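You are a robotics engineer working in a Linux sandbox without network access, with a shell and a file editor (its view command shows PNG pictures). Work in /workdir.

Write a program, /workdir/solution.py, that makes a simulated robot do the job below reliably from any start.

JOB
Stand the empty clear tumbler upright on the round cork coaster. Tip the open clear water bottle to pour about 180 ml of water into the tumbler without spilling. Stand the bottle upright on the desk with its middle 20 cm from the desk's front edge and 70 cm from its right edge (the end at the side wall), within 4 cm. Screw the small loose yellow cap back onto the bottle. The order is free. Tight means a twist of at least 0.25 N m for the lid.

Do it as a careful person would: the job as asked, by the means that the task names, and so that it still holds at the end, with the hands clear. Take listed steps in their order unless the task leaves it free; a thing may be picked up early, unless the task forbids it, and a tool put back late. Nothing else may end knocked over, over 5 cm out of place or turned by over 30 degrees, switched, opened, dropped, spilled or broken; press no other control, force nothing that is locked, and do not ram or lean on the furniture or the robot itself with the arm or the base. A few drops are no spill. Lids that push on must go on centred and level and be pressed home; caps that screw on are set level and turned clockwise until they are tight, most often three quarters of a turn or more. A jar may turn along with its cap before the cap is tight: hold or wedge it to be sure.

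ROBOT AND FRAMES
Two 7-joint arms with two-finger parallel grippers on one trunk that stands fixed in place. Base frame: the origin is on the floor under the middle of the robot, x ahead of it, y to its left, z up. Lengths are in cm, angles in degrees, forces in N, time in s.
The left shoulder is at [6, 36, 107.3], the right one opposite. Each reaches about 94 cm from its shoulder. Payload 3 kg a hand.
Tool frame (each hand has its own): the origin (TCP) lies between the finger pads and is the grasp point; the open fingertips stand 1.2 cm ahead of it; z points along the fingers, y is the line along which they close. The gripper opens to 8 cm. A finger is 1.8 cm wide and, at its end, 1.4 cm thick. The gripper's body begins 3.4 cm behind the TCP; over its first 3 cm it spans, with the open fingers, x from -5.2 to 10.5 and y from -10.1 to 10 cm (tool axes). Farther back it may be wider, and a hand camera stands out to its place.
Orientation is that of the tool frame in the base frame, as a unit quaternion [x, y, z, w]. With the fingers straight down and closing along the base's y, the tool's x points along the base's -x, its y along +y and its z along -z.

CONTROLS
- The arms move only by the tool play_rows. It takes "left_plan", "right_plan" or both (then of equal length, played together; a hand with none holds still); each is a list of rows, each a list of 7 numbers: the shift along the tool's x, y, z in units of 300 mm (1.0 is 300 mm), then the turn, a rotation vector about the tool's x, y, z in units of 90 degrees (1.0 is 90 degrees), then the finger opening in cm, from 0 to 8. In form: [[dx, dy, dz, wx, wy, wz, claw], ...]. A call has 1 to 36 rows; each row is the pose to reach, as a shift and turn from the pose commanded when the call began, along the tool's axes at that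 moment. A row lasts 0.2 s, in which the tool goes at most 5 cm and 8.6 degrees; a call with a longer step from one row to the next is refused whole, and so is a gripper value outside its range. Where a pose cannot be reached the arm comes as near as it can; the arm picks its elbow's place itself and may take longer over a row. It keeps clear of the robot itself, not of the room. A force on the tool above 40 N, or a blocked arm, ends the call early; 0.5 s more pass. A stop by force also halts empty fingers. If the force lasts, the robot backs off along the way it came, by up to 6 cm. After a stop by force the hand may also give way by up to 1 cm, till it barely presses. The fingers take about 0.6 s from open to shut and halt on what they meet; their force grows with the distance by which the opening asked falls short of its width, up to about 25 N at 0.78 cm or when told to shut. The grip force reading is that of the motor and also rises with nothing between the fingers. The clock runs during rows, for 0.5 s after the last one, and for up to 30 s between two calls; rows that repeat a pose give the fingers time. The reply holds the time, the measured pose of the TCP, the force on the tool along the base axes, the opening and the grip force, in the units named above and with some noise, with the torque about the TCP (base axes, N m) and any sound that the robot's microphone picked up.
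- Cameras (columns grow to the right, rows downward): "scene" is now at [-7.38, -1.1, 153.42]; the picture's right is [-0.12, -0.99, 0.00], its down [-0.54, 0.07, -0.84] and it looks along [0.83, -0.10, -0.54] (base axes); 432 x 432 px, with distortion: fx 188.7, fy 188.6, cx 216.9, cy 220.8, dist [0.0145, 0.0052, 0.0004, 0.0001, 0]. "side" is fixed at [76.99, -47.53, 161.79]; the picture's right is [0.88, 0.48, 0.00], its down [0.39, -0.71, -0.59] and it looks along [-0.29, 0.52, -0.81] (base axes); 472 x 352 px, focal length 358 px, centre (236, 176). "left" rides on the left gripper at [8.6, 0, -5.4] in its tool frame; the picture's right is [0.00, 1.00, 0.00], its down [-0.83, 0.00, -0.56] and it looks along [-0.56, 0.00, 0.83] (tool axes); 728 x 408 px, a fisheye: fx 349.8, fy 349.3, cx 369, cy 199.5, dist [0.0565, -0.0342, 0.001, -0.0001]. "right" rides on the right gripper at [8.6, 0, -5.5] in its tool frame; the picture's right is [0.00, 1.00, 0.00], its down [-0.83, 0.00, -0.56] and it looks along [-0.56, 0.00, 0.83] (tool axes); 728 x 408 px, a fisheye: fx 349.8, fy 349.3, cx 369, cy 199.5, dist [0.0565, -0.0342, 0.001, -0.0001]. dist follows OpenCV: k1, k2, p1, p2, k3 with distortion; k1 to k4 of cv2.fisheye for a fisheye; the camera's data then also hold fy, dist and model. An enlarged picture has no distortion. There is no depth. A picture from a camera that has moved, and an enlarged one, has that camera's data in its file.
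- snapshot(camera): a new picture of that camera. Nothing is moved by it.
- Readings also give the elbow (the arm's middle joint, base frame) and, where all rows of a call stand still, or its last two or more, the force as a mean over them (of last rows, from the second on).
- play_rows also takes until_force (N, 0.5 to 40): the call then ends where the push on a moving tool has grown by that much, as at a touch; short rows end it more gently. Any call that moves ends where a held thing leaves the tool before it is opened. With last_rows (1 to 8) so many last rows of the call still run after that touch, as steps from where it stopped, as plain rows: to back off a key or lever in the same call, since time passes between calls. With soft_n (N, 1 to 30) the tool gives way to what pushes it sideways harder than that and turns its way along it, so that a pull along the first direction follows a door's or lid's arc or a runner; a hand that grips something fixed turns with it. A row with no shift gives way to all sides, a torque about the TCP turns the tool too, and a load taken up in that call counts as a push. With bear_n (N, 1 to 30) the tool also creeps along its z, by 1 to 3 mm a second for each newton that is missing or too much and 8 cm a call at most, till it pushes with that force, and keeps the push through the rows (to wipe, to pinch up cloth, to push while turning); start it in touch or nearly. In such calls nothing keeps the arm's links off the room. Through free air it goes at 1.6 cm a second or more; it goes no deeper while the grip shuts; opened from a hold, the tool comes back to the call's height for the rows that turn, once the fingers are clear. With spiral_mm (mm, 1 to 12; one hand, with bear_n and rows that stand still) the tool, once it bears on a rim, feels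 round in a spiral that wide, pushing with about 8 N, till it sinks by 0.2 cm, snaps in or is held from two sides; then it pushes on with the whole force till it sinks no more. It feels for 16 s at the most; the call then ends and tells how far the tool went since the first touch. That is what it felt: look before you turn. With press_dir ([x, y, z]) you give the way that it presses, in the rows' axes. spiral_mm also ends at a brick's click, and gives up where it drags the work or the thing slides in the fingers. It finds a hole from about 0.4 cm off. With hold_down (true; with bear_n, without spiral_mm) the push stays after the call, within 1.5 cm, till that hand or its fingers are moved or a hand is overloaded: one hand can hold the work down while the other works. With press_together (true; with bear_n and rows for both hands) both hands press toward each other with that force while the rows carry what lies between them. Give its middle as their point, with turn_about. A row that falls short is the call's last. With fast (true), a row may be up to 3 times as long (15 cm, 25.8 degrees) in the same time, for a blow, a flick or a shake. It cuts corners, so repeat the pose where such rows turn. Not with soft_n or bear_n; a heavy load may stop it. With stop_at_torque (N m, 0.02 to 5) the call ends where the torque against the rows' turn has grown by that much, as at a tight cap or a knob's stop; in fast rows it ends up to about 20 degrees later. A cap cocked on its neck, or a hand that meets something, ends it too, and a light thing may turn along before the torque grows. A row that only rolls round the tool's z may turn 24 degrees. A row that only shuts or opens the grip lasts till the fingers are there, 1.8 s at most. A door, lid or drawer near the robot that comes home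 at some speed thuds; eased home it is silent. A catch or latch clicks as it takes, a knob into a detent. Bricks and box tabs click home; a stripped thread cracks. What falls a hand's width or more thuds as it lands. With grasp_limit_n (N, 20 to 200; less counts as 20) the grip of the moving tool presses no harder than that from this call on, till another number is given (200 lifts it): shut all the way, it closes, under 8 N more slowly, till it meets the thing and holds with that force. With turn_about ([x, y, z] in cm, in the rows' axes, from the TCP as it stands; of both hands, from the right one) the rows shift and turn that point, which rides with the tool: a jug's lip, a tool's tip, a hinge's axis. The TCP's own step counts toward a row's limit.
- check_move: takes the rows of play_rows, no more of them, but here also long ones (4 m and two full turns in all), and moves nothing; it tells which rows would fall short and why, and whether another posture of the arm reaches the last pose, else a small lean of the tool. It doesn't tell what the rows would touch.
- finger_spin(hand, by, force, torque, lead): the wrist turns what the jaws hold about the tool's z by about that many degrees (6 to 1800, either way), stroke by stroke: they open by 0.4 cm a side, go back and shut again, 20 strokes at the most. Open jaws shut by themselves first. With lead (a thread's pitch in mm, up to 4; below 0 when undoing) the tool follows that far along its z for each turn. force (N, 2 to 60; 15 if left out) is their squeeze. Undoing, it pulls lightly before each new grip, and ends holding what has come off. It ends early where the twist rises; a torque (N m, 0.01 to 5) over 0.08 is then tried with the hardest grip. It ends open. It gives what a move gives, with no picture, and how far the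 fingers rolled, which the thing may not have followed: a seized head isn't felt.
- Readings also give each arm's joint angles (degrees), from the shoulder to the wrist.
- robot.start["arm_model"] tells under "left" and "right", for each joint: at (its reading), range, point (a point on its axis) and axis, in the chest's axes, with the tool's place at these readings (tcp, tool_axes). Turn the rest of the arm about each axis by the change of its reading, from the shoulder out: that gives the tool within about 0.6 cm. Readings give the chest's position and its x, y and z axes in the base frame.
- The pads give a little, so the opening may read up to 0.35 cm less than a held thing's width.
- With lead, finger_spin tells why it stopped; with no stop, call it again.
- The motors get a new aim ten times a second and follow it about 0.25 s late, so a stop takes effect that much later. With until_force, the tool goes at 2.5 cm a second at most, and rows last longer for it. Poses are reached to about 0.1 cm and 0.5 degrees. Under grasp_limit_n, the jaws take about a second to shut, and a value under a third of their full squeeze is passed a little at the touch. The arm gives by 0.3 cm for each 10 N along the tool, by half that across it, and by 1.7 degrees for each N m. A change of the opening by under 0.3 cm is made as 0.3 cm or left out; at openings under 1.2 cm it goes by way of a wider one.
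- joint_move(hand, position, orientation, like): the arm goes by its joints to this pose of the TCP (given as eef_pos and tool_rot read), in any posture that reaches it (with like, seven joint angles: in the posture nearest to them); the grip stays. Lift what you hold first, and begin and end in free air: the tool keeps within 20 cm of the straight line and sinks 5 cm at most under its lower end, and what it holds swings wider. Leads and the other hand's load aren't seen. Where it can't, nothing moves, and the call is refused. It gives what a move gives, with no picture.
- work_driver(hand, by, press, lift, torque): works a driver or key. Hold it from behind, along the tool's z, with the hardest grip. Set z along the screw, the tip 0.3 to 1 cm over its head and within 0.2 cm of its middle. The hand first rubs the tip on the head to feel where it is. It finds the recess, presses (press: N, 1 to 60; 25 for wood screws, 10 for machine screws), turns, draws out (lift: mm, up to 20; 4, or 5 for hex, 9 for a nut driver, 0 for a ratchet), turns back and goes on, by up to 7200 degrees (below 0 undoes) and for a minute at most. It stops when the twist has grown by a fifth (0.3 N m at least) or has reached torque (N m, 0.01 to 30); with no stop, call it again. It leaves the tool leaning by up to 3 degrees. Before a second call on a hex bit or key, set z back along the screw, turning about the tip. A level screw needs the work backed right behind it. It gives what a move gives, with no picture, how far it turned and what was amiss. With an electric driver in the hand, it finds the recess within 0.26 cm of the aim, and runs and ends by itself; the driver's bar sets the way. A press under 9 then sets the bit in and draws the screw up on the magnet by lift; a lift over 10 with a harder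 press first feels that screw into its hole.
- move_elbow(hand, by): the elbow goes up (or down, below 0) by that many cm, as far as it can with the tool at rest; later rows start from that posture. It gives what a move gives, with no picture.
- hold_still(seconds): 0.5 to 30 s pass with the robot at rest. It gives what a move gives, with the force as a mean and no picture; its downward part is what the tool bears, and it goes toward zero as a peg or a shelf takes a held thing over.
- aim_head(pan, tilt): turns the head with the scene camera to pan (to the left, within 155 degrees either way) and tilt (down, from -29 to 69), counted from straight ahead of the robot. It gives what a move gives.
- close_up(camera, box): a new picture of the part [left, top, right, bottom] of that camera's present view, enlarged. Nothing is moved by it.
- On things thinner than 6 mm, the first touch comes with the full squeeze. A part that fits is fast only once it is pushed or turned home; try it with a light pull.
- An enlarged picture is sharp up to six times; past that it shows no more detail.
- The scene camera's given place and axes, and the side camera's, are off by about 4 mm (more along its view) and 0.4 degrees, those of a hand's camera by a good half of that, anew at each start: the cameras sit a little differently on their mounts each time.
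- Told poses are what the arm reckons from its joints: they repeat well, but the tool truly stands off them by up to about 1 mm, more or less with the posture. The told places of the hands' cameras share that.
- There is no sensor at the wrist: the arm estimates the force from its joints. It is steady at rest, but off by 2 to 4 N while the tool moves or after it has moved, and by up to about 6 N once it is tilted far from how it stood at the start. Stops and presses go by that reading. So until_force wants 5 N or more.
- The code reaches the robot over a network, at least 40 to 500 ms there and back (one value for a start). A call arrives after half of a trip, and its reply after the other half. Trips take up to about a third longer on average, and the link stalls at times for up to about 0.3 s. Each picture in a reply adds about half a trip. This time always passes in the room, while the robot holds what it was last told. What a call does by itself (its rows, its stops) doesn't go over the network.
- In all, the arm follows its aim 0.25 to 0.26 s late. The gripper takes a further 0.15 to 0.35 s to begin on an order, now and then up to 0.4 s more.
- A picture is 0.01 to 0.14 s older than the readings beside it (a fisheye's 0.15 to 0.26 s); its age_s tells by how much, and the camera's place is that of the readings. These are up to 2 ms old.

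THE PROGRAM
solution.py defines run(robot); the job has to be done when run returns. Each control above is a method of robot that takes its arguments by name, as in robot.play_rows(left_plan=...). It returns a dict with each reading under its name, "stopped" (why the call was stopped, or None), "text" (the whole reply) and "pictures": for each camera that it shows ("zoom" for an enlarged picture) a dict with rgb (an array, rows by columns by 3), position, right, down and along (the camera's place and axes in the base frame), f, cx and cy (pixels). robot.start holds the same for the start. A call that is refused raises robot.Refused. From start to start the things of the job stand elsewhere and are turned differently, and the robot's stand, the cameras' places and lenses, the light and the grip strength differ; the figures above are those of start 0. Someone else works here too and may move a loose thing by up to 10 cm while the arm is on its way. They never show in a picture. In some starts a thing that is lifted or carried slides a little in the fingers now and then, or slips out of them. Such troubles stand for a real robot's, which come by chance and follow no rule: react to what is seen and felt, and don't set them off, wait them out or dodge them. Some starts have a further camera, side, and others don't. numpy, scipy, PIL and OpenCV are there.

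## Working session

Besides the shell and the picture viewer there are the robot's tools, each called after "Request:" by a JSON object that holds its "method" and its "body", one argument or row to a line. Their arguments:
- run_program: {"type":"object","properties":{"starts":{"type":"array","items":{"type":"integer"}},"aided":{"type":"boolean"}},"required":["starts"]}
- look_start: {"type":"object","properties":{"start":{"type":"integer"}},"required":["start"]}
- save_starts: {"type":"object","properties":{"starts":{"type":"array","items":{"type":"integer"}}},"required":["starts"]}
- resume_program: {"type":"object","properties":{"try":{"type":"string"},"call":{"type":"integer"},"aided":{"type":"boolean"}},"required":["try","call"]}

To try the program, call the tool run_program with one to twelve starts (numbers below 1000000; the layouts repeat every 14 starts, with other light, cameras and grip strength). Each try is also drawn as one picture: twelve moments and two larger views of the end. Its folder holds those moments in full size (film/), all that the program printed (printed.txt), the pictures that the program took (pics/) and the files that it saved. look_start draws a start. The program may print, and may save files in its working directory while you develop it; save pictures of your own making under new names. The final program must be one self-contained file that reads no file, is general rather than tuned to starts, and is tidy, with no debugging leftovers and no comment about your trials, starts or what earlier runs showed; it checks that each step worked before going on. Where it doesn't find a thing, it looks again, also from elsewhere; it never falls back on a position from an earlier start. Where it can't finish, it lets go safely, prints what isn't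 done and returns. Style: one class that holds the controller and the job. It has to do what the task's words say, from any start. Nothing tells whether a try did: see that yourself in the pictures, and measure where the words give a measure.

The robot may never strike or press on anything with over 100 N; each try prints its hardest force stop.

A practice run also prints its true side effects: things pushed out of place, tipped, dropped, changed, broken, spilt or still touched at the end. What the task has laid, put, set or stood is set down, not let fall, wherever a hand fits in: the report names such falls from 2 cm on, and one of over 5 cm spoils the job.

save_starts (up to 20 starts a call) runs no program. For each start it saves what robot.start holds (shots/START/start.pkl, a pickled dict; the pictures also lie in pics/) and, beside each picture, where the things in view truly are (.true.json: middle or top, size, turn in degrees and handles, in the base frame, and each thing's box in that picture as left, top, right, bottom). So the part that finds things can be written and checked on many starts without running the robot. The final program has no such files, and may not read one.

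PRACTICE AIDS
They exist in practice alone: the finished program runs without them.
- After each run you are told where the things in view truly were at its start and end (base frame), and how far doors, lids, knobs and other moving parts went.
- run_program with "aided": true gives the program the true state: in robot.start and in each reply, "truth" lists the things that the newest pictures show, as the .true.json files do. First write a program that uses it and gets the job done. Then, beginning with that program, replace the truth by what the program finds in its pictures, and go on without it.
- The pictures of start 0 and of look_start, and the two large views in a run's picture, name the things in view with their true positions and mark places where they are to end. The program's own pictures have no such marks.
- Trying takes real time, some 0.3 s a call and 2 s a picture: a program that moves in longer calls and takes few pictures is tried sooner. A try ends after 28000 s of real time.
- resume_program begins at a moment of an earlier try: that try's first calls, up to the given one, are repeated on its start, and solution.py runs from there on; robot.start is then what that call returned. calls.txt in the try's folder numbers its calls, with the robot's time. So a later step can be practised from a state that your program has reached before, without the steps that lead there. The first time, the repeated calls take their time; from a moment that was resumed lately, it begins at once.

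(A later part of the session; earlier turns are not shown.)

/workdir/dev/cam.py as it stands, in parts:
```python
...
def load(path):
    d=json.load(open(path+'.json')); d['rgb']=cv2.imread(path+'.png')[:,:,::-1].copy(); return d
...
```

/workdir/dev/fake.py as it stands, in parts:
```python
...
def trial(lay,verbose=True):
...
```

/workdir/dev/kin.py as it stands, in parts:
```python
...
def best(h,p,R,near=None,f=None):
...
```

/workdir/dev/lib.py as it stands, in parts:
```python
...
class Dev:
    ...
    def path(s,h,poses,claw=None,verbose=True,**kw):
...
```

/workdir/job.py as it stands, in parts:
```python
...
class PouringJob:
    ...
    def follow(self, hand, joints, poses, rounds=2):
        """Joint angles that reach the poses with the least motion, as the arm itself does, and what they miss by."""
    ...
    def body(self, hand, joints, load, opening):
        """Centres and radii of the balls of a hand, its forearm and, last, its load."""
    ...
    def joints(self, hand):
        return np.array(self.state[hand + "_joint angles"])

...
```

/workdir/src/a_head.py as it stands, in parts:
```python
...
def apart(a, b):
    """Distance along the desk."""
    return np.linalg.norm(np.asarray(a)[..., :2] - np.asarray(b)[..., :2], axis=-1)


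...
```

```bash
cd /workdir; cut -c1-230 runs/021_start3/printed.txt | head -36; echo; cut -c1-230 runs/021_start10/printed.txt | head -30; head -3 runs/021_start7/printed.txt | cut -c1-300
```

```text
[6] t=8 w=21 survey {'coaster': [64.6, -12.0], 'tumbler': [74.8, -25.4], 'bottle': [91.0, 12.3], 'cap': [68.9, 0.8]} err {'coaster': (-0.3, -0.1, 0.0), 'tumbler': (-0.1, -0.3, 0.0), 'bottle': (-0.1, -0.2, 0.0)} goal [ 77.75 -14.4 
[9] t=17 w=33 look right ('cap',) True {'cap': (-0.0, -0.1, 0.0)}
[11] t=19 w=37 look right ('cap',) True {'cap': (-0.0, 0.0, 0.0)}
[14] t=25 w=45 took right cap [69.    1.02 76.35 10.    0.    0.  ] 3.04
  [16] t=29 play_rows stopped: stopped in row 12 (right hand): the held thing left the tool; the commanded pose is now the measured one
Setback: stopped in row 12 (right hand): the held thing left the tool; the commanded pose is now the measured one
[24] t=41 w=74 survey {'coaster': [64.7, -12.0], 'tumbler': [74.8, -25.3], 'bottle': [91.0, 12.3], 'cap': [62.3, -14.5]} err {'coaster': (-0.2, -0.1, 0.0), 'tumbler': (-0.1, -0.2, 0.0), 'bottle': (-0.1, -0.2, 0.0), 'cap': (0.0, -0
[27] t=48 w=85 look right ('cap',) True {'cap': (0.3, 0.1, -0.6)}
[29] t=49 w=89 look right ('cap',) True {'cap': (0.3, 0.1, -0.6)}
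[33] t=56 w=101 took right cap [ 62.6  -13.72  76.98  20.    12.     0.  ] 3.08
[38] t=67 w=123 down right [ 71.74 -41.99  74.42] 3.08
[42] t=71 w=131 look left () True {}
[45] t=76 w=139 look right ('tumbler',) True {'tumbler': (-0.1, -0.0, 0.0)}
[47] t=78 w=144 look right ('tumbler',) True {'tumbler': (0.0, -0.0, 0.0)}
[50] t=84 w=153 took right tumbler [ 73.65 -21.64  82.1   20.     0.     0.  ] 0.46
[52] t=86 w=158 look left () True {}
[55] t=90 w=168 look right ('coaster',) True {'coaster': (-0.2, -0.2, 0.0)}
[56] t=92 w=173 down right [ 64.72 -11.94  75.8 ] 0.34
[60] t=96 w=181 look right ('tumbler', 'coaster') True {'coaster': (-0.2, -0.1, 0.0), 'tumbler': (-0.1, 0.0, 0.0)}
[62] t=99 w=186 look right () True {}
[67] t=109 w=201 look left ('bottle',) True {'bottle': (0.4, 0.1, 0.0)}
[69] t=111 w=207 look left ('bottle',) True {'bottle': (0.4, -0.0, 0.0)}
[72] t=117 w=215 took left bottle [ 91.13  12.65  83.   -30.    90.   180.  ] 6.0
[73] t=117 w=217 look right () True {}
[73] t=117 w=217 pour plan ((-50, 1), array([ 55.04, -19.98,  91.16,  40.  ,  40.  ,   0.  ]))
[80] t=130 w=255 aim [-0.02  0.   -0.3 ] [0.   0.   0.13]
[135] t=168 w=680 levels 66.7:0 71.3:0 74.3:0 76.4:0 78.0:0 79.3:0 80.4:0 81.5:0 82.5:0 83.4:0 84.4:0 85.3:0 86.3:28 87.2:45 88.2:61 89.1:77 90.1:97 91.0:114 91.6:131 91.9:144 92.1:153 92.2:158 92.4:164 92.5:160 92.7:163 92.9:178 
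[140] t=183 w=712 down left [67.76  2.08 74.96] 6.0
[145] t=192 w=732 look right ('cap',) True {'cap': (-0.1, -0.0, 0.0)}
[147] t=194 w=738 look right ('cap',) True {'cap': (0.0, 0.0, 0.0)}
[150] t=199 w=748 took right cap [ 71.54 -42.07  76.35  10.     0.     0.  ] 3.04
  [153] t=205 play_rows stopped: stopped in row 9 (right hand): the held thing left the tool; the commanded pose is now the measured one
  [153] ['heard: thud']
Setback: stopped in row 9 (right hand): the held thing left the tool; the commanded pose is now the measured one
[166] t=224 w=804 survey {'coaster': [64.6, -12.3], 'tumbler': [64.6, -12.0], 'bottle': [67.6, 1.7], 'cap': [70.6, -28.3]} err {'coaster': (-0.3, -0.4, 0.0), 'tumbler': (-0.1, -0.0, 0.0), 'bottle': (-0.1, -0.3, 0.0), 'cap': (0.1, 
[169] t=230 w=815 look left ('bottle',) True {'bottle': (-0.1, 0.2, 0.0)}

[6] t=7 w=18 survey {'coaster': [60.8, 18.6], 'tumbler': [60.8, -13.8], 'bottle': [71.1, 17.9], 'cap': [61.7, 7.8]} err {'coaster': (-0.2, -0.1, 0.0), 'tumbler': (-0.3, -0.2, 0.0), 'bottle': (-0.3, -0.1, 0.0)} goal [72.97 -9.01] [
[9] t=18 w=34 look right ('cap',) True {'cap': (0.1, -0.2, 0.0)}
[11] t=20 w=38 look right ('cap',) True {'cap': (0.1, -0.2, 0.0)}
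[14] t=27 w=48 took right cap [61.97  7.8  76.35 70.    0.    0.  ] 3.04
[19] t=45 w=83 down right [ 67.06 -35.99  74.99] 3.04
[23] t=50 w=93 look left () True {}
[26] t=57 w=104 look right ('tumbler',) True {'tumbler': (-0.0, -0.2, 0.0)}
[28] t=59 w=109 look right ('tumbler',) True {'tumbler': (0.2, 0.0, 0.0)}
[31] t=66 w=119 took right tumbler [ 57.77 -12.31  82.3   70.    10.     0.  ] 0.51
[33] t=68 w=124 look left () True {}
[35] t=74 w=138 look right ('coaster',) True {'coaster': (-0.2, -0.1, 0.0)}
[36] t=76 w=143 down right [60.91 18.67 75.73] 0.48
[39] t=80 w=152 look right ('tumbler', 'coaster') True {'coaster': (-0.2, -0.1, 0.0), 'tumbler': (0.1, 0.0, 0.0)}
[41] t=86 w=162 look right () True {}
[46] t=98 w=179 look left ('bottle',) True {'bottle': (-0.1, -0.2, 0.0)}
[48] t=101 w=185 look left ('bottle',) True {'bottle': (-0.1, -0.2, 0.0)}
[51] t=107 w=194 took left bottle [  71.34   18.16   83.   -100.     90.    180.  ] 5.89
[52] t=107 w=196 look right () True {}
[52] t=107 w=196 pour plan ((-70, 1), array([50.32, 12.48, 91.16, 30.  , 40.  ,  0.  ]))
[58] t=120 w=235 aim [-0.32 -0.   -0.17] [ 0.    0.   -0.03]
[109] t=171 w=774 levels 66.7:0 71.3:0 74.3:0 76.4:0 78.0:0 79.3:0 80.4:0 81.5:0 82.5:31 83.4:41 84.4:61 85.3:76 86.3:97 87.1:112 87.7:130 87.9:141 88.1:150 88.2:157 88.3:160 88.5:164 88.6:167 88.7:161 88.9:164 89.0:173 77.0:173
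[120] t=184 w=851 levels 88.7:176 88.9:176 89.0:176 89.1:180 77.1:180
[126] t=207 w=899 down left [ 59.06 -22.03  74.71] 5.86
[134] t=226 w=944 look right ('cap',) True {'cap': (0.2, -0.2, 0.0)}
[136] t=228 w=949 look right ('cap',) True {'cap': (0.2, -0.2, 0.0)}
[139] t=235 w=962 took right cap [ 67.29 -36.09  76.51 120.    12.     0.  ] 3.04
[142] t=240 w=976 down right [ 67.04 -42.02  74.99] 3.04
[148] t=252 w=1000 look left ('bottle',) True {'bottle': (-0.0, -0.2, 0.0)}
[150] t=255 w=1007 look left ('bottle',) True {'bottle': (-0.0, -0.3, 0.0)}
[153] t=261 w=1018 took left bottle [ 58.87 -21.81  83.   -60.    90.   180.  ] 5.95
[6] t=8 w=17 survey {'coaster': [69.7, -6.6], 'tumbler': [75.8, -42.6], 'bottle': [82.0, 14.3], 'cap': [74.1, 5.6]} err {'coaster': (-0.2, 0.1, 0.0), 'tumbler': (-0.0, -0.2, 0.0), 'bottle': (-0.0, 0.1, 0.0)} goal [81.35 -8.9 ] [-1.65  0.1 ]
[9] t=19 w=32 look right ('cap',) True {'cap': (0.0, -0.1, 0.0)}
[11] t=22 w=37 look right ('cap',) True {'cap': (0.1, -0.1, 0.0)}
```

View /workdir/runs/021_start10/film.png

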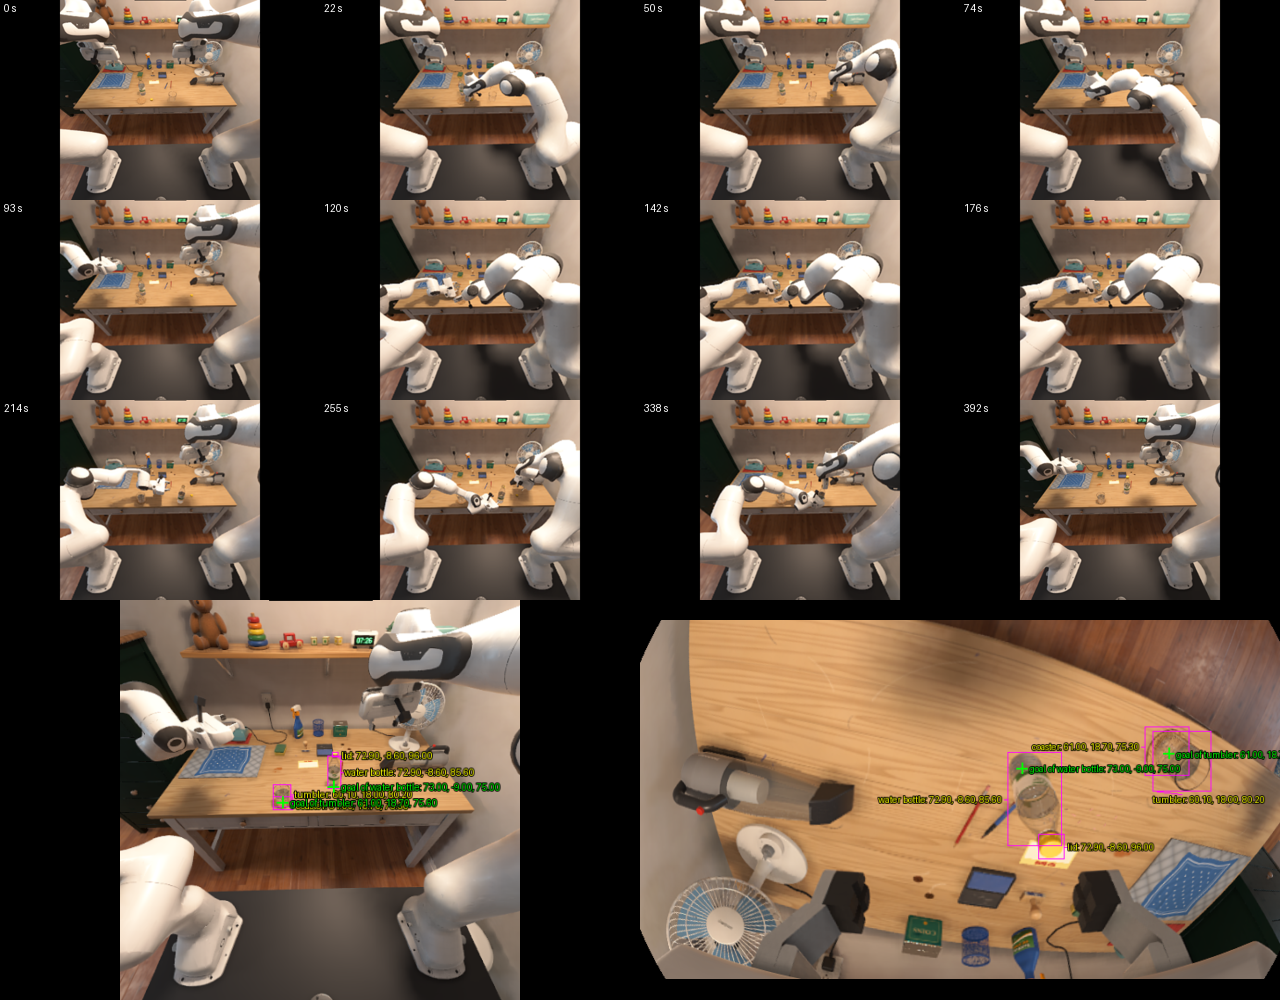

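```bash
cd /workdir; python - <<'EOF'
import glob,pickle
last=None
for f in sorted(glob.glob('runs/021_start10/rec_*.pkl')):
    d=pickle.load(open(f,'rb')); t=d['truth']['tumbler']; k=(t['centre'],t['yaw'],t['tilt'])
    if k!=last: print(f[-7:-4],d['tag'],k,'tumbler' in d['seen'],d['pose']['left'].round(),d['pose']['right'].round())
    last=k
EOF
sed -n '39,58p;120,134p' runs/021_start10/calls.txt | cut -c1-150
```

```text
004 calibrate  ([61.1, -13.6, 79.6], -75.0, 0) True [ 58.  30. 120. -15.   0.   0.] [ 58. -24. 118.  15.   0.   0.]
033 look  ([61.0, -13.5, 81.0], -73.0, 4) True [ 58.  30. 120. -15.   0.   0.] [ 58. -12.  84.  70.  10.   0.]
035 look coaster ([61.1, 18.4, 81.3], -123.0, 4) True [ 58.  30. 120. -15.   0.   0.] [60. 22. 84. 20. 10.  0.]
039 look tumbler coaster ([61.0, 18.7, 80.2], -123.0, 0) True [ 58.  30. 120. -15.   0.   0.] [60. 22. 88. 20. 10.  0.]
134 look cap ([60.1, 18.0, 80.2], -144.0, 0) True [ 66.  34. 116. -45.  90. 180.] [ 67. -36.  87. 120.  12.   0.]
39 81.4 s snapshot
40 86.4 s play_rows
41 86.7 s snapshot
42 88.6 s play_rows
43 92.6 s joint_move
44 95.8 s play_rows
45 97.7 s play_rows
46 98.0 s snapshot
47 100.6 s play_rows
48 100.9 s snapshot
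49 102.5 s play_rows
50 104.7 s play_rows
51 106.9 s play_rows
52 107.2 s snapshot
53 111.9 s play_rows
54 113.3 s play_rows
55 115.3 s play_rows
56 119.9 s play_rows
57 120.2 s snapshot
58 120.7 s close_up
120 183.9 s close_up
121 188.9 s play_rows
122 193.0 s play_rows
123 197.8 s play_rows
124 202.1 s play_rows
125 204.0 s play_rows
126 206.7 s play_rows
127 208.9 s play_rows
128 210.9 s play_rows
129 212.6 s play_rows
130 214.0 s play_rows
131 218.4 s play_rows
132 224.1 s play_rows
133 226.3 s play_rows
134 226.6 s snapshot
```

```bash
cd /workdir; ls runs/021_start10/film; cat > /tmp/b.py <<'EOF'
import sys; sys.path[:0]=['/workdir/dev']
import fake
from fake import *
class K(J):
    def move(s,hand,goal,*a,**k):
        q=s.joints(hand)[None]; st=s.pose[hand]; best=(99,)
        for u in np.linspace(0,1,40):
            q,_=s.follow(hand,q,(st+(goal-st)*u)[None]); c,r,own=s.body(hand,q,s.load[hand],s.claw[hand]); f=s.place.get('tumbler')
            if f is not None:
                g=np.maximum(apart(c[0],f)-4,c[0,:,2]-f[2]-9.2)-r; i=g.argmin(); best=min(best,(round(g[i],1),round(u,2),int(i)-own,c[0,i].round(1).tolist(),float(r[i])))
        if best[0]<3: print(hand,goal,best)
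        super().move(hand,goal,*a,**k)
fake.J=K
print(trial(dict(tumbler=[60.8,-13.8],coaster=[60.8,18.6],bottle=[71.1,17.9],cap=[61.7,7.8],desk=[95.5,3])))
EOF
python /tmp/b.py; python -c "
import sys; sys.path.insert(0,'/workdir/dev')
from cam import *
import glob
fs=sorted(glob.glob('/workdir/runs/021_start10/film/*.png')); print(fs)
"
```

```text
00_0s.png
01_22s.png
02_50s.png
03_74s.png
04_93s.png
05_120s.png
06_142s.png
07_176s.png
08_214s.png
09_255s.png
10_338s.png
11_392s.png
right [ 43.2 -23.9  78.1  59.2   0.    0. ] (np.float64(2.5), np.float64(0.67), -43, [54.4, -12.9, 81.5], 0.0)
right [ 57.3 -12.5  86.8  70.   10.    0. ] (np.float64(1.4), np.float64(1.0), -80, [59.9, -13.4, 86.6], 1.0)
right [ 57.3 -12.5  85.9  70.   10.    0. ] (np.float64(0.5), np.float64(0.95), -80, [59.9, -13.4, 85.7], 1.0)
right [59.7 21.6 87.4 20.  10.   0. ] (np.float64(-3.1), np.float64(0.0), -80, [60.7, 19.1, 82.7], 1.0)
right [ 58. -24. 118.  15.   0.   0.] (np.float64(1.4), np.float64(0.0), -80, [60.7, 19.1, 87.2], 1.0)
left [  71.2   18.3   83.  -100.    90.   180. ] (np.float64(0.7), np.float64(0.97), -78, [66.5, 19.1, 83.0], 1.0)
left [  71.2   18.3   84.7 -100.    90.   180. ] (np.float64(0.9), np.float64(0.0), -64, [61.7, 23.4, 83.0], 0.0)
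left [  67.2   30.8   84.7 -103.1   90.   180. ] (np.float64(0.9), np.float64(0.0), -64, [61.7, 23.4, 84.7], 0.0)
left [ 52.   25.6  84.7 -72.   90.  180. ] (np.float64(1.8), np.float64(0.59), 13, [58.3, 27.3, 87.5], 3.25)
left [ 45.1  14.8  84.7 -75.   90.  180. ] (np.float64(2.9), np.float64(0.82), -40, [55.3, 22.8, 84.7], 0.0)
left [ 42.6  -0.3  84.7 -89.2  90.  180. ] (np.float64(2.8), np.float64(0.08), -40, [54.0, 19.4, 84.7], 0.0)
left [ 59.6 -14.6  83.  -95.   90.  180. ] (np.float64(2.8), np.float64(1.0), -7, [61.4, 6.0, 83.0], 5.8)
left [ 59.6 -14.6  95.  -95.   90.  180. ] (np.float64(2.8), np.float64(0.0), -7, [61.4, 6.0, 83.0], 5.8)
left [ 55.3 -15.6  83.  -60.   90.  180. ] (np.float64(2.5), np.float64(0.59), -5, [52.8, 9.7, 92.8], 5.5)
left [ 52.3 -10.4  95.  -60.   90.  180. ] (np.float64(2.5), np.float64(0.38), -5, [52.9, 9.6, 92.5], 5.5)
ok cpu11 sim233 n106 | r:cap[70.  0.] put[ 67. -36.]y70 r:tumbler[70. 10.] put[60.8 18.6]y20 l:bottle[-100.   90.] pour(-75, -1) view110,12 put[ 59. -22.]y-95 r:cap[120.  12.] put[ 67. -42.]y120 l:bottle[-60.  90.] put[ 59. -22.]y-60 r:cap[170.   0.] capyaw170 r:bottle[120.   0.] put[73. -9.]y120
['/workdir/runs/021_start10/film/00_0s.png', '/workdir/runs/021_start10/film/01_22s.png', '/workdir/runs/021_start10/film/02_50s.png', '/workdir/runs/021_start10/film/03_74s.png', '/workdir/runs/021_start10/film/04_93s.png', '/workdir/runs/021_start10/film/05_120s.png', '/workdir/runs/021_start10/film/06_142s.png', '/workdir/runs/021_start10/film/07_176s.png', '/workdir/runs/021_start10/film/08_214s.png', '/workdir/runs/021_start10/film/09_255s.png', '/workdir/runs/021_start10/film/10_338s.png', '/workdir/runs/021_start10/film/11_392s.png']
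```

```bash
cd /workdir && ls && ls runs | tail -20 && wc -l src/*.py job.py && cat src/a_head.py src/b_vision.py
```

```text
__pycache__
build.py
dev
job.py
pics
runs
shots
solution.py
src
start0
007_start0
008_start0
009_start0
010_start3
011_start0
012_start0
013_start0
014_start0
015_start1
015_start13
015_start2
015_start9
016_start2
017_start1
018_start1
019_start1
021_start10
021_start3
021_start4
021_start7
   144 src/a_head.py
   146 src/b_vision.py
   249 src/c_control.py
   100 src/d_look.py
   142 src/e_handle.py
   202 src/f_job.py
   168 src/g_rest.py
  1151 job.py
  2302 total
"""Stand the tumbler on the coaster, pour 180 ml into it, cap the bottle and stand it at its place.

The right hand moves the tumbler, watches the pour, fits the cap and carries the closed bottle.
The left hand pours and holds the bottle against the twist. Things are found with the hand
cameras, and every move is first rehearsed on a model of the arms.

Units are cm, degrees and ml. A pose is [x, y, z, yaw, pitch, roll]: pitch 0 points the fingers
down, pitch 90 points them level toward yaw, and roll turns about the fingers.
"""
import itertools
import math

import cv2
import numpy as np
from scipy.optimize import brentq
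from scipy.spatial.transform import Rotation

# The job
POUR_ML = 180.0
GOAL_FROM_FRONT, GOAL_FROM_RIGHT, GOAL_TOLERANCE = 20.0, 70.0, 4.0
TIGHT_TORQUE = 0.4

# The things: heights count from each thing's foot
DESK_TOP = 75.0
COASTER_RADIUS, COASTER_HEIGHT = 5.0, 0.6
CAP_RADIUS, CAP_HEIGHT = 1.6, 1.32
RIM_RADIUS, TUMBLER_HEIGHT = 3.82, 9.2
TUMBLER_INSIDE = np.array([[1.1, 3.25], [9.2, 3.68]])  # height, radius
BOTTLE_RADIUS, BOTTLE_HEIGHT, MOUTH_RADIUS = 3.2, 21.3, 1.1
BOTTLE_INSIDE = np.array([[0.15, 2.6], [1.0, 3.12], [13.6, 3.12], [15, 2.9], [19.3, 1.15], [21.3, 1.1]])
CAP_SEATED, CAP_TIGHT = 20.65, 20.38  # the cap's lower edge on the neck
THREAD_PITCH_MM = 3.2
OUTLINES = {  # stacked cylinders: radius, top
    "tumbler": [(4.0, TUMBLER_HEIGHT)],
    "bottle": [(3.25, 16.5), (2.3, 19.0), (1.7, 21.8)],
    "cap": [(CAP_RADIUS, CAP_HEIGHT)],
    "coaster": [(COASTER_RADIUS, COASTER_HEIGHT)],
}

# The handling
CAMERA_IN_TOOL, CAMERA_LEAN = np.array([8.6, 0.0, -5.45]), 34.0
FINGERTIP = 1.2
PAD_BORDER = np.array([[0.73, 5.07, 0.91], [0.73, 5.05, -0.49], [0.73, 4.04, -1.46]])  # of the black pad, fully open
CARRY_HEIGHT, CARRY_SPEED = 1.7, 8.0
TUMBLER_SWING = 0.5  # held by its rim, its foot hangs this much toward the fingers
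BOTTLE_GRIP_HEIGHT, BOTTLE_GRIP_SHORT = 8.0, 0.4
OPENINGS = {("right", "tumbler"): 4.0, ("right", "cap"): 5.0, ("right", "bottle"): 6.0, ("left", "bottle"): 8.0}
GRIPPED = {("right", "tumbler"): (0.15, 1.0), ("right", "cap"): (2.7, 3.4), ("right", "bottle"): (2.7, 3.5),
           ("left", "bottle"): (5.6, 6.6)}
YAWS = {"left": range(-110, 11, 5), "right": range(-100, 221, 10)}
BACK_FROM_FRONT, BACK_HEIGHT = 48.0, 25.0  # the back of the desk is never entered
CLUTTER_HEIGHT = 15.0  # taken for all that lies about nearer the front
REST = {"left": np.array([58.0, 30.0, 120.0, -15.0, 0.0, 0.0]), "right": np.array([58.0, -24.0, 118.0, 15.0, 0.0, 0.0])}
SIDE_GRIP_POSE = np.array([66.0, 34.0, 116.0, -45.0, 90.0, 180.0])
SIDE_GRIP_POSTURE = [-80.0, 30.0, 90.0, 125.0, 135.0, 30.0, 20.0]
LOOKOUTS = np.array([[62.0, 2.0, 116.0, 30.0, 0.0, 0.0], [66.0, -42.0, 114.0, -10.0, 0.0, 0.0],
                     [74.0, -14.0, 114.0, 60.0, 15.0, 0.0], [54.0, -12.0, 110.0, 0.0, 0.0, 0.0]])
PARKING_Y = -34.0
LIP_SHORT = 0.6  # the stream leaves the lip this far before the tumbler's middle
AIM_TILT, WATCH_DIP = 55.0, 20.0
POUR_SLACK = 7.0
FIRST_TURN = 100.0
ATTEMPTS, ROUNDS = 5, 8

UP = np.array([0.0, 0.0, 1.0])
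NO_ARM = np.array([[0.0, 0.0, -100.0, 0.0]])
OTHER = {"left": "right", "right": "left"}


class Setback(Exception):
    """A step did not work out and has to be tried again from a safe state."""


def turn_of(pose):
    """Rotation matrices of one or more poses."""
    pose = np.asarray(pose, float)
    angles = pose[..., 3:].reshape(-1, 3) * [1, -1, 1] + [0, 180, 0]
    return Rotation.from_euler("ZYZ", angles, degrees=True).as_matrix().reshape(pose.shape[:-1] + (3, 3))


def pose_with(point, in_tool, yaw, pitch, roll=0.0):
    """The pose that brings a point which rides with the tool to the given point."""
    pose = np.array([0.0, 0.0, 0.0, yaw, pitch, roll])
    pose[:3] = point - turn_of(pose) @ np.asarray(in_tool, float)
    return pose


def shifted(pose, shift):
    return pose + np.concatenate([shift, np.zeros(3)])


def heading(yaw):
    return np.array([math.cos(math.radians(yaw)), math.sin(math.radians(yaw)), 0.0])


def circle(count):
    angle = np.arange(count) * 2 * math.pi / count
    return np.stack([np.cos(angle), np.sin(angle), np.zeros(count)], axis=1)


def apart(a, b):
    """Distance along the desk."""
    return np.linalg.norm(np.asarray(a)[..., :2] - np.asarray(b)[..., :2], axis=-1)


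def hand_balls(opening):
    """The gripper, its camera and the wrist as rows of x, y, z, radius; the four finger balls come first."""
    balls = [(0, side * (opening / 2 + out), z, radius)
             for side in (-1, 1) for out, z, radius in ((0.7, 0.2, 1.0), (1.1, -2.0, 1.4))]
    balls += [(5.3 * x, 10.2 * y, z, 0) for x, y, _ in circle(16) for z in (-3.4, -7.0, -10.0)]
    balls += [(x, y, -3.4, 0) for x in (-2.5, 2.5) for y in (-5.5, -2, 2, 5.5)]
    balls += [(x, y, z, 0) for x in (7.0, 11.0) for y in (-1.5, 1.5) for z in (-4.0, -8.0)]
    balls += [(0, -5.2, -8, 4.6), (0, 5.2, -8, 4.6), (9, 0, -6.2, 2.0), (0, 0, -13.5, 5.0),
              (4.5, 0, -13.0, 4.2), (0, 0, -20.7, 5.8)]
    return np.array(balls, float)


def thing_balls(name):
    """An upright thing as rows of x, y, z, radius, about the middle of its foot."""
    radius, height = OUTLINES[name][0][0], OUTLINES[name][-1][1]
    balls = [(*(radius * point), 0) for point in circle(10)]
    for z in np.arange(radius, height, 2.5):
        balls.append((0, 0, z, next(r for r, top in OUTLINES[name] if z <= top)))
    return np.array(balls, float)


def tumbler_volume(level):
    """Water in the tumbler when its surface stands that high over the foot."""
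    floor, low = TUMBLER_INSIDE[0]
    high = np.interp(level, *TUMBLER_INSIDE.T)
    return math.pi * max(level - floor, 0.0) * (low * low + low * high + high * high) / 3


def bottle_capacity(tilt):
    """The most water that stays in the bottle at that tilt."""
    z = np.linspace(BOTTLE_INSIDE[0, 0], BOTTLE_HEIGHT, 200)
    radius = np.interp(z, *BOTTLE_INSIDE.T)
    surface = np.clip((MOUTH_RADIUS - (BOTTLE_HEIGHT - z) / math.tan(math.radians(tilt))) / radius, -1, 1)
    area = radius ** 2 * (np.arccos(surface) - surface * np.sqrt(1 - surface ** 2))
    return float(area.sum() * (z[1] - z[0]))


def tilt_that_keeps(volume):
    return brentq(lambda tilt: bottle_capacity(tilt) - volume, 30, 120, xtol=0.005)

def arc(radius, height, first, last, count=16):
    """Part of a circle about a thing's axis, as rows of: toward the camera, across, up."""
    angle = np.radians(np.linspace(first, last, count))
    return np.stack([radius * np.cos(angle), radius * np.sin(angle), np.full(count, height)], axis=1)


def flanks(low_radius, low, high_radius, high):
    """The right and the left outline of a cone, in the same terms."""
    ends = np.array([[0.12 * low_radius, low_radius, low], [0.12 * high_radius, high_radius, high]])
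    return np.linspace(*ends, 8), np.linspace(*ends[::-1], 8) * [1, -1, 1]


def cap_cues(height, breadth=0.15, clear=0.12):
    return [("gold", "bright", arc(1.5, height + 1.27, 105, 255, 24), breadth, clear),
            ("gold", "bright", arc(1.52, height + 0.07, -75, 75, 24), breadth, clear)]


# What things look like. A cue holds: a channel of the picture, the kind of contour in it, the
# contour's points, its breadth, and the contrast that counts as clear.
CUES = {
    "tumbler": [("dark", "ridge", arc(3.88, 9.1, 0, 350, 48), 0.5, 0.15)],
    "bottle": [("gold", "ridge", arc(1.48, 20.05, -90, 90), 0.35, 0.08),
               ("green", "ridge", arc(BOTTLE_RADIUS, 11.0, -65, 65), 0.4, 0.03),
               ("green", "bright", arc(BOTTLE_RADIUS, 6.25, -65, 65), 0.12, 0.05)]
    + [("yellow", "dim", flank, 0.35, 0.05) for flank in flanks(BOTTLE_RADIUS, 7.0, BOTTLE_RADIUS, 11.0)],
    "cap": cap_cues(0.0),
    "coaster": [("speckle", "bright", arc(COASTER_RADIUS, 0.5, 0, 345, 24), 1.0, 0.4),
                ("speckle", "area", arc(2.5, 0.6, 0, 315, 12), 1.0, 0.4),
                ("green", "dim", arc(COASTER_RADIUS, 0.6, 100, 260), 0.35, 0.02),
                ("dark", "bright", arc(COASTER_RADIUS, 0.0, -80, 80), 0.3, 0.1)],
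    "closed bottle": cap_cues(CAP_TIGHT),
    "held cap": cap_cues(0.0, 0.05, 0.3),
    "near rim": [("dark", "ridge", arc(3.87, 9.15, -90, 90, 24), 0.35, 0.15)],
    "tumbler wall": [("yellow", "groove", flank, 0.35, 0.03) for flank in flanks(3.5, 3.0, 3.77, 8.0)],
    "collar": [("yellow", "bright", arc(1.545, 19.87, -85, 85, 40), 0.05, 0.3)],
    "water": [("yellow", "groove", arc(3.48, 0.05, -55, 55, 24), 0.2, 0.03),
              ("dark", "ridge", arc(3.48, 0.05, -60, 60, 24), 0.25, 0.06),
              ("yellow", "dim", arc(3.48, -0.07, -65, 65, 16), 0.12, 0.04),
              ("yellow", "dim", arc(3.48, 0.1, 110, 250, 32), 0.12, 0.04)],
    # These are given in axes of their own: the bottle's, the tool's and the desk's.
    "ring": [("gold", "ridge", arc(1.48, 20.05, 0, 350, 36), 0.3, 0.08)],
    "pads": [("dark", "bright", np.linspace(*PAD_BORDER[i:i + 2], 12)[1:-1][::-side] * [1, side, 1], 0.05, 1.0)
             for side in (1, -1) for i in (0, 1)],
    "front edge": [(name, kind, np.linspace([0, 60, 0], [0, -70, 0], 66), 0.6, clear)
                   for name, kind, clear in (("green", "bright", 0.03), ("dark", "dim", 0.15))],
    "right edge": [("yellow", "bright", np.linspace([2, 0, 0], [26, 0, 0], 24), 0.6, 0.1)],
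}
LEAST_SCORE = {"tumbler": 0.39, "bottle": 0.32, "closed bottle": 0.42, "cap": 0.42, "coaster": 0.53, "held cap": 0.3,
               "collar": 0.3, "near rim": 0.45, "tumbler wall": 0.2, "water": 0.16, "ring": 0.3, "pads": 0.3, "front edge": 0.24,
               "right edge": 0.3}


def project(picture, points):
    """The pixels at which points of the base frame appear."""
    axes = np.array([picture["right"], picture["down"], picture["along"]], np.float32)
    x, y, z = np.moveaxis((points - picture["position"]).astype(np.float32) @ axes.T, -1, 0)
    if picture.get("model") == "fisheye":
        radius = np.hypot(x, y) + 1e-6
        angle = np.minimum(np.arctan2(radius, z), 1.3)
        scale = angle * np.polyval(np.float32([*picture["dist"][::-1], 1]), angle * angle) / radius
    else:
        scale = 1 / np.maximum(z, 1e-3)
    return np.stack([picture["cx"] + picture["f"] * scale * x,
                     picture["cy"] + picture.get("fy", picture["f"]) * scale * y], axis=-1)


def sample(image, pixels):
    """Values of an image at a grid of pixels; not a number outside it."""
    parts = [cv2.remap(image, part, None, cv2.INTER_LINEAR, borderValue=(np.nan,) * 3)
             for part in np.array_split(pixels.astype(np.float32), 1 + len(pixels) // 30000)]
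    return np.concatenate(parts)


def channel(picture, name):
    """A quality of each pixel whose contrasts are the same in light and shade; it is kept with the picture."""
    if name in picture:
        return picture[name]
    if name == "gold":  # yellower than the wood of the desk
        yellow = channel(picture, "yellow")
        image = np.maximum(yellow, np.percentile(yellow[::4, ::4], 70))
    elif name == "wood":
        yellow = channel(picture, "yellow")
        image = np.float32((yellow > 0.5 * np.percentile(yellow[::4, ::4], 80)) & (channel(picture, "green") < -0.04))
    elif name == "bare":  # the desk with nothing on it
        wood, yellow, dark = (channel(picture, other) for other in ("wood", "yellow", "dark"))
        image = wood * (yellow > 0.68 * np.median(yellow[wood > 0])) * (dark < np.median(dark[wood > 0]) + 0.7)
    elif name == "speckle":  # fine detail that runs all ways, over a whole patch, as in cork
        wood = channel(picture, "wood")
        energy = np.log(np.maximum(cv2.cornerMinEigenVal(channel(picture, "dark"), 5), 1e-7)) / 2
        image = cv2.GaussianBlur(np.clip(energy - np.median(energy[wood > 0]), 0, 1.5) * wood, (0, 0), 1.2)
        image = cv2.morphologyEx(image, cv2.MORPH_OPEN, cv2.getStructuringElement(cv2.MORPH_ELLIPSE, (13, 13)))
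    else:
        rgb = cv2.GaussianBlur(picture["rgb"].astype(np.float32), (0, 0), max(0.6, picture["f"] / 900)) + 8
        red, green, blue = np.moveaxis(rgb, -1, 0)
        picture.update(yellow=1 - blue / np.minimum(red, green), green=(green - red) / (green + red),
                       dark=-np.log(red + green + blue))
        image = picture[name]
    picture[name] = image
    return image


def match(picture, cues, feet, axes=None):
    """How well the picture shows a thing's contours if it stands at each of the feet; 1 is the best."""
    if axes is None:
        toward = (picture["position"] - feet) * [1, 1, 0] / apart(picture["position"], feet)[:, None]
        axes = np.stack([toward, np.cross(UP, toward), np.broadcast_to(UP, feet.shape)], axis=1)
    scores = []
    for name, kind, contour, breadth, clear in cues:
        points = feet[:, None] + contour @ axes
        image, pixels = channel(picture, name), project(picture, points)
        size = breadth * picture["f"] / np.linalg.norm(picture["position"] - points[:, len(contour) // 2], axis=1)
        outward = np.gradient(pixels, axis=1)[..., ::-1] * np.float32([-1, 1])
        outward *= (np.maximum(size, 1.3)[:, None] / (np.linalg.norm(outward, axis=2) + 1e-6))[..., None]
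        inner, on, outer = (sample(image, pixels + side * outward) for side in (-1, 0, 1))
        contrast = {"bright": inner - outer, "dim": outer - inner, "area": on,
                    "ridge": on - np.maximum(inner, outer), "groove": np.minimum(inner, outer) - on}[kind]
        contrast = np.nan_to_num(contrast).clip(-clear / 2, None)
        scores.append(contrast / (np.abs(contrast) + clear))
    return np.hstack(scores).mean(axis=1)


def grid(reach, step):
    """Points that fill a box about the origin."""
    lines = [np.arange(-math.ceil(half / step), math.ceil(half / step) + 1) * step for half in reach]
    return np.stack(np.meshgrid(*lines, indexing="ij"), axis=-1).reshape(-1, 3)


def locate(picture, cues, middle, reach, step, axes=None):
    """The foot within reach of the middle at which the picture shows the cues best, and its score."""
    directions = np.eye(3) if axes is None else axes
    feet = middle + grid(reach, step) @ directions
    for _ in range(4):
        scores = match(picture, cues, feet, axes)
        best = feet[np.argsort(-scores)[:12]]
        feet = (best[:, None] + grid(np.sign(reach) * step, step / 2) @ directions).reshape(-1, 3)
        step /= 2
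    return best[0], scores.max()


def locate_in_all(pictures, cues, middle, reach):
    """The foot on which several pictures agree most, and the best single score."""
    candidates = [locate(picture, cues, middle, reach, 0.33)[0] for picture in pictures]
    fits = [[locate(picture, cues, foot, (0.5, 0.5, 0), 0.25) for picture in pictures] for foot in candidates]
    feet, scores = map(np.array, zip(*max(fits, key=lambda fit: sum(score for _, score in fit))))
    return np.average(feet, axis=0, weights=np.maximum(scores, 0.01) ** 4), scores.max()
```

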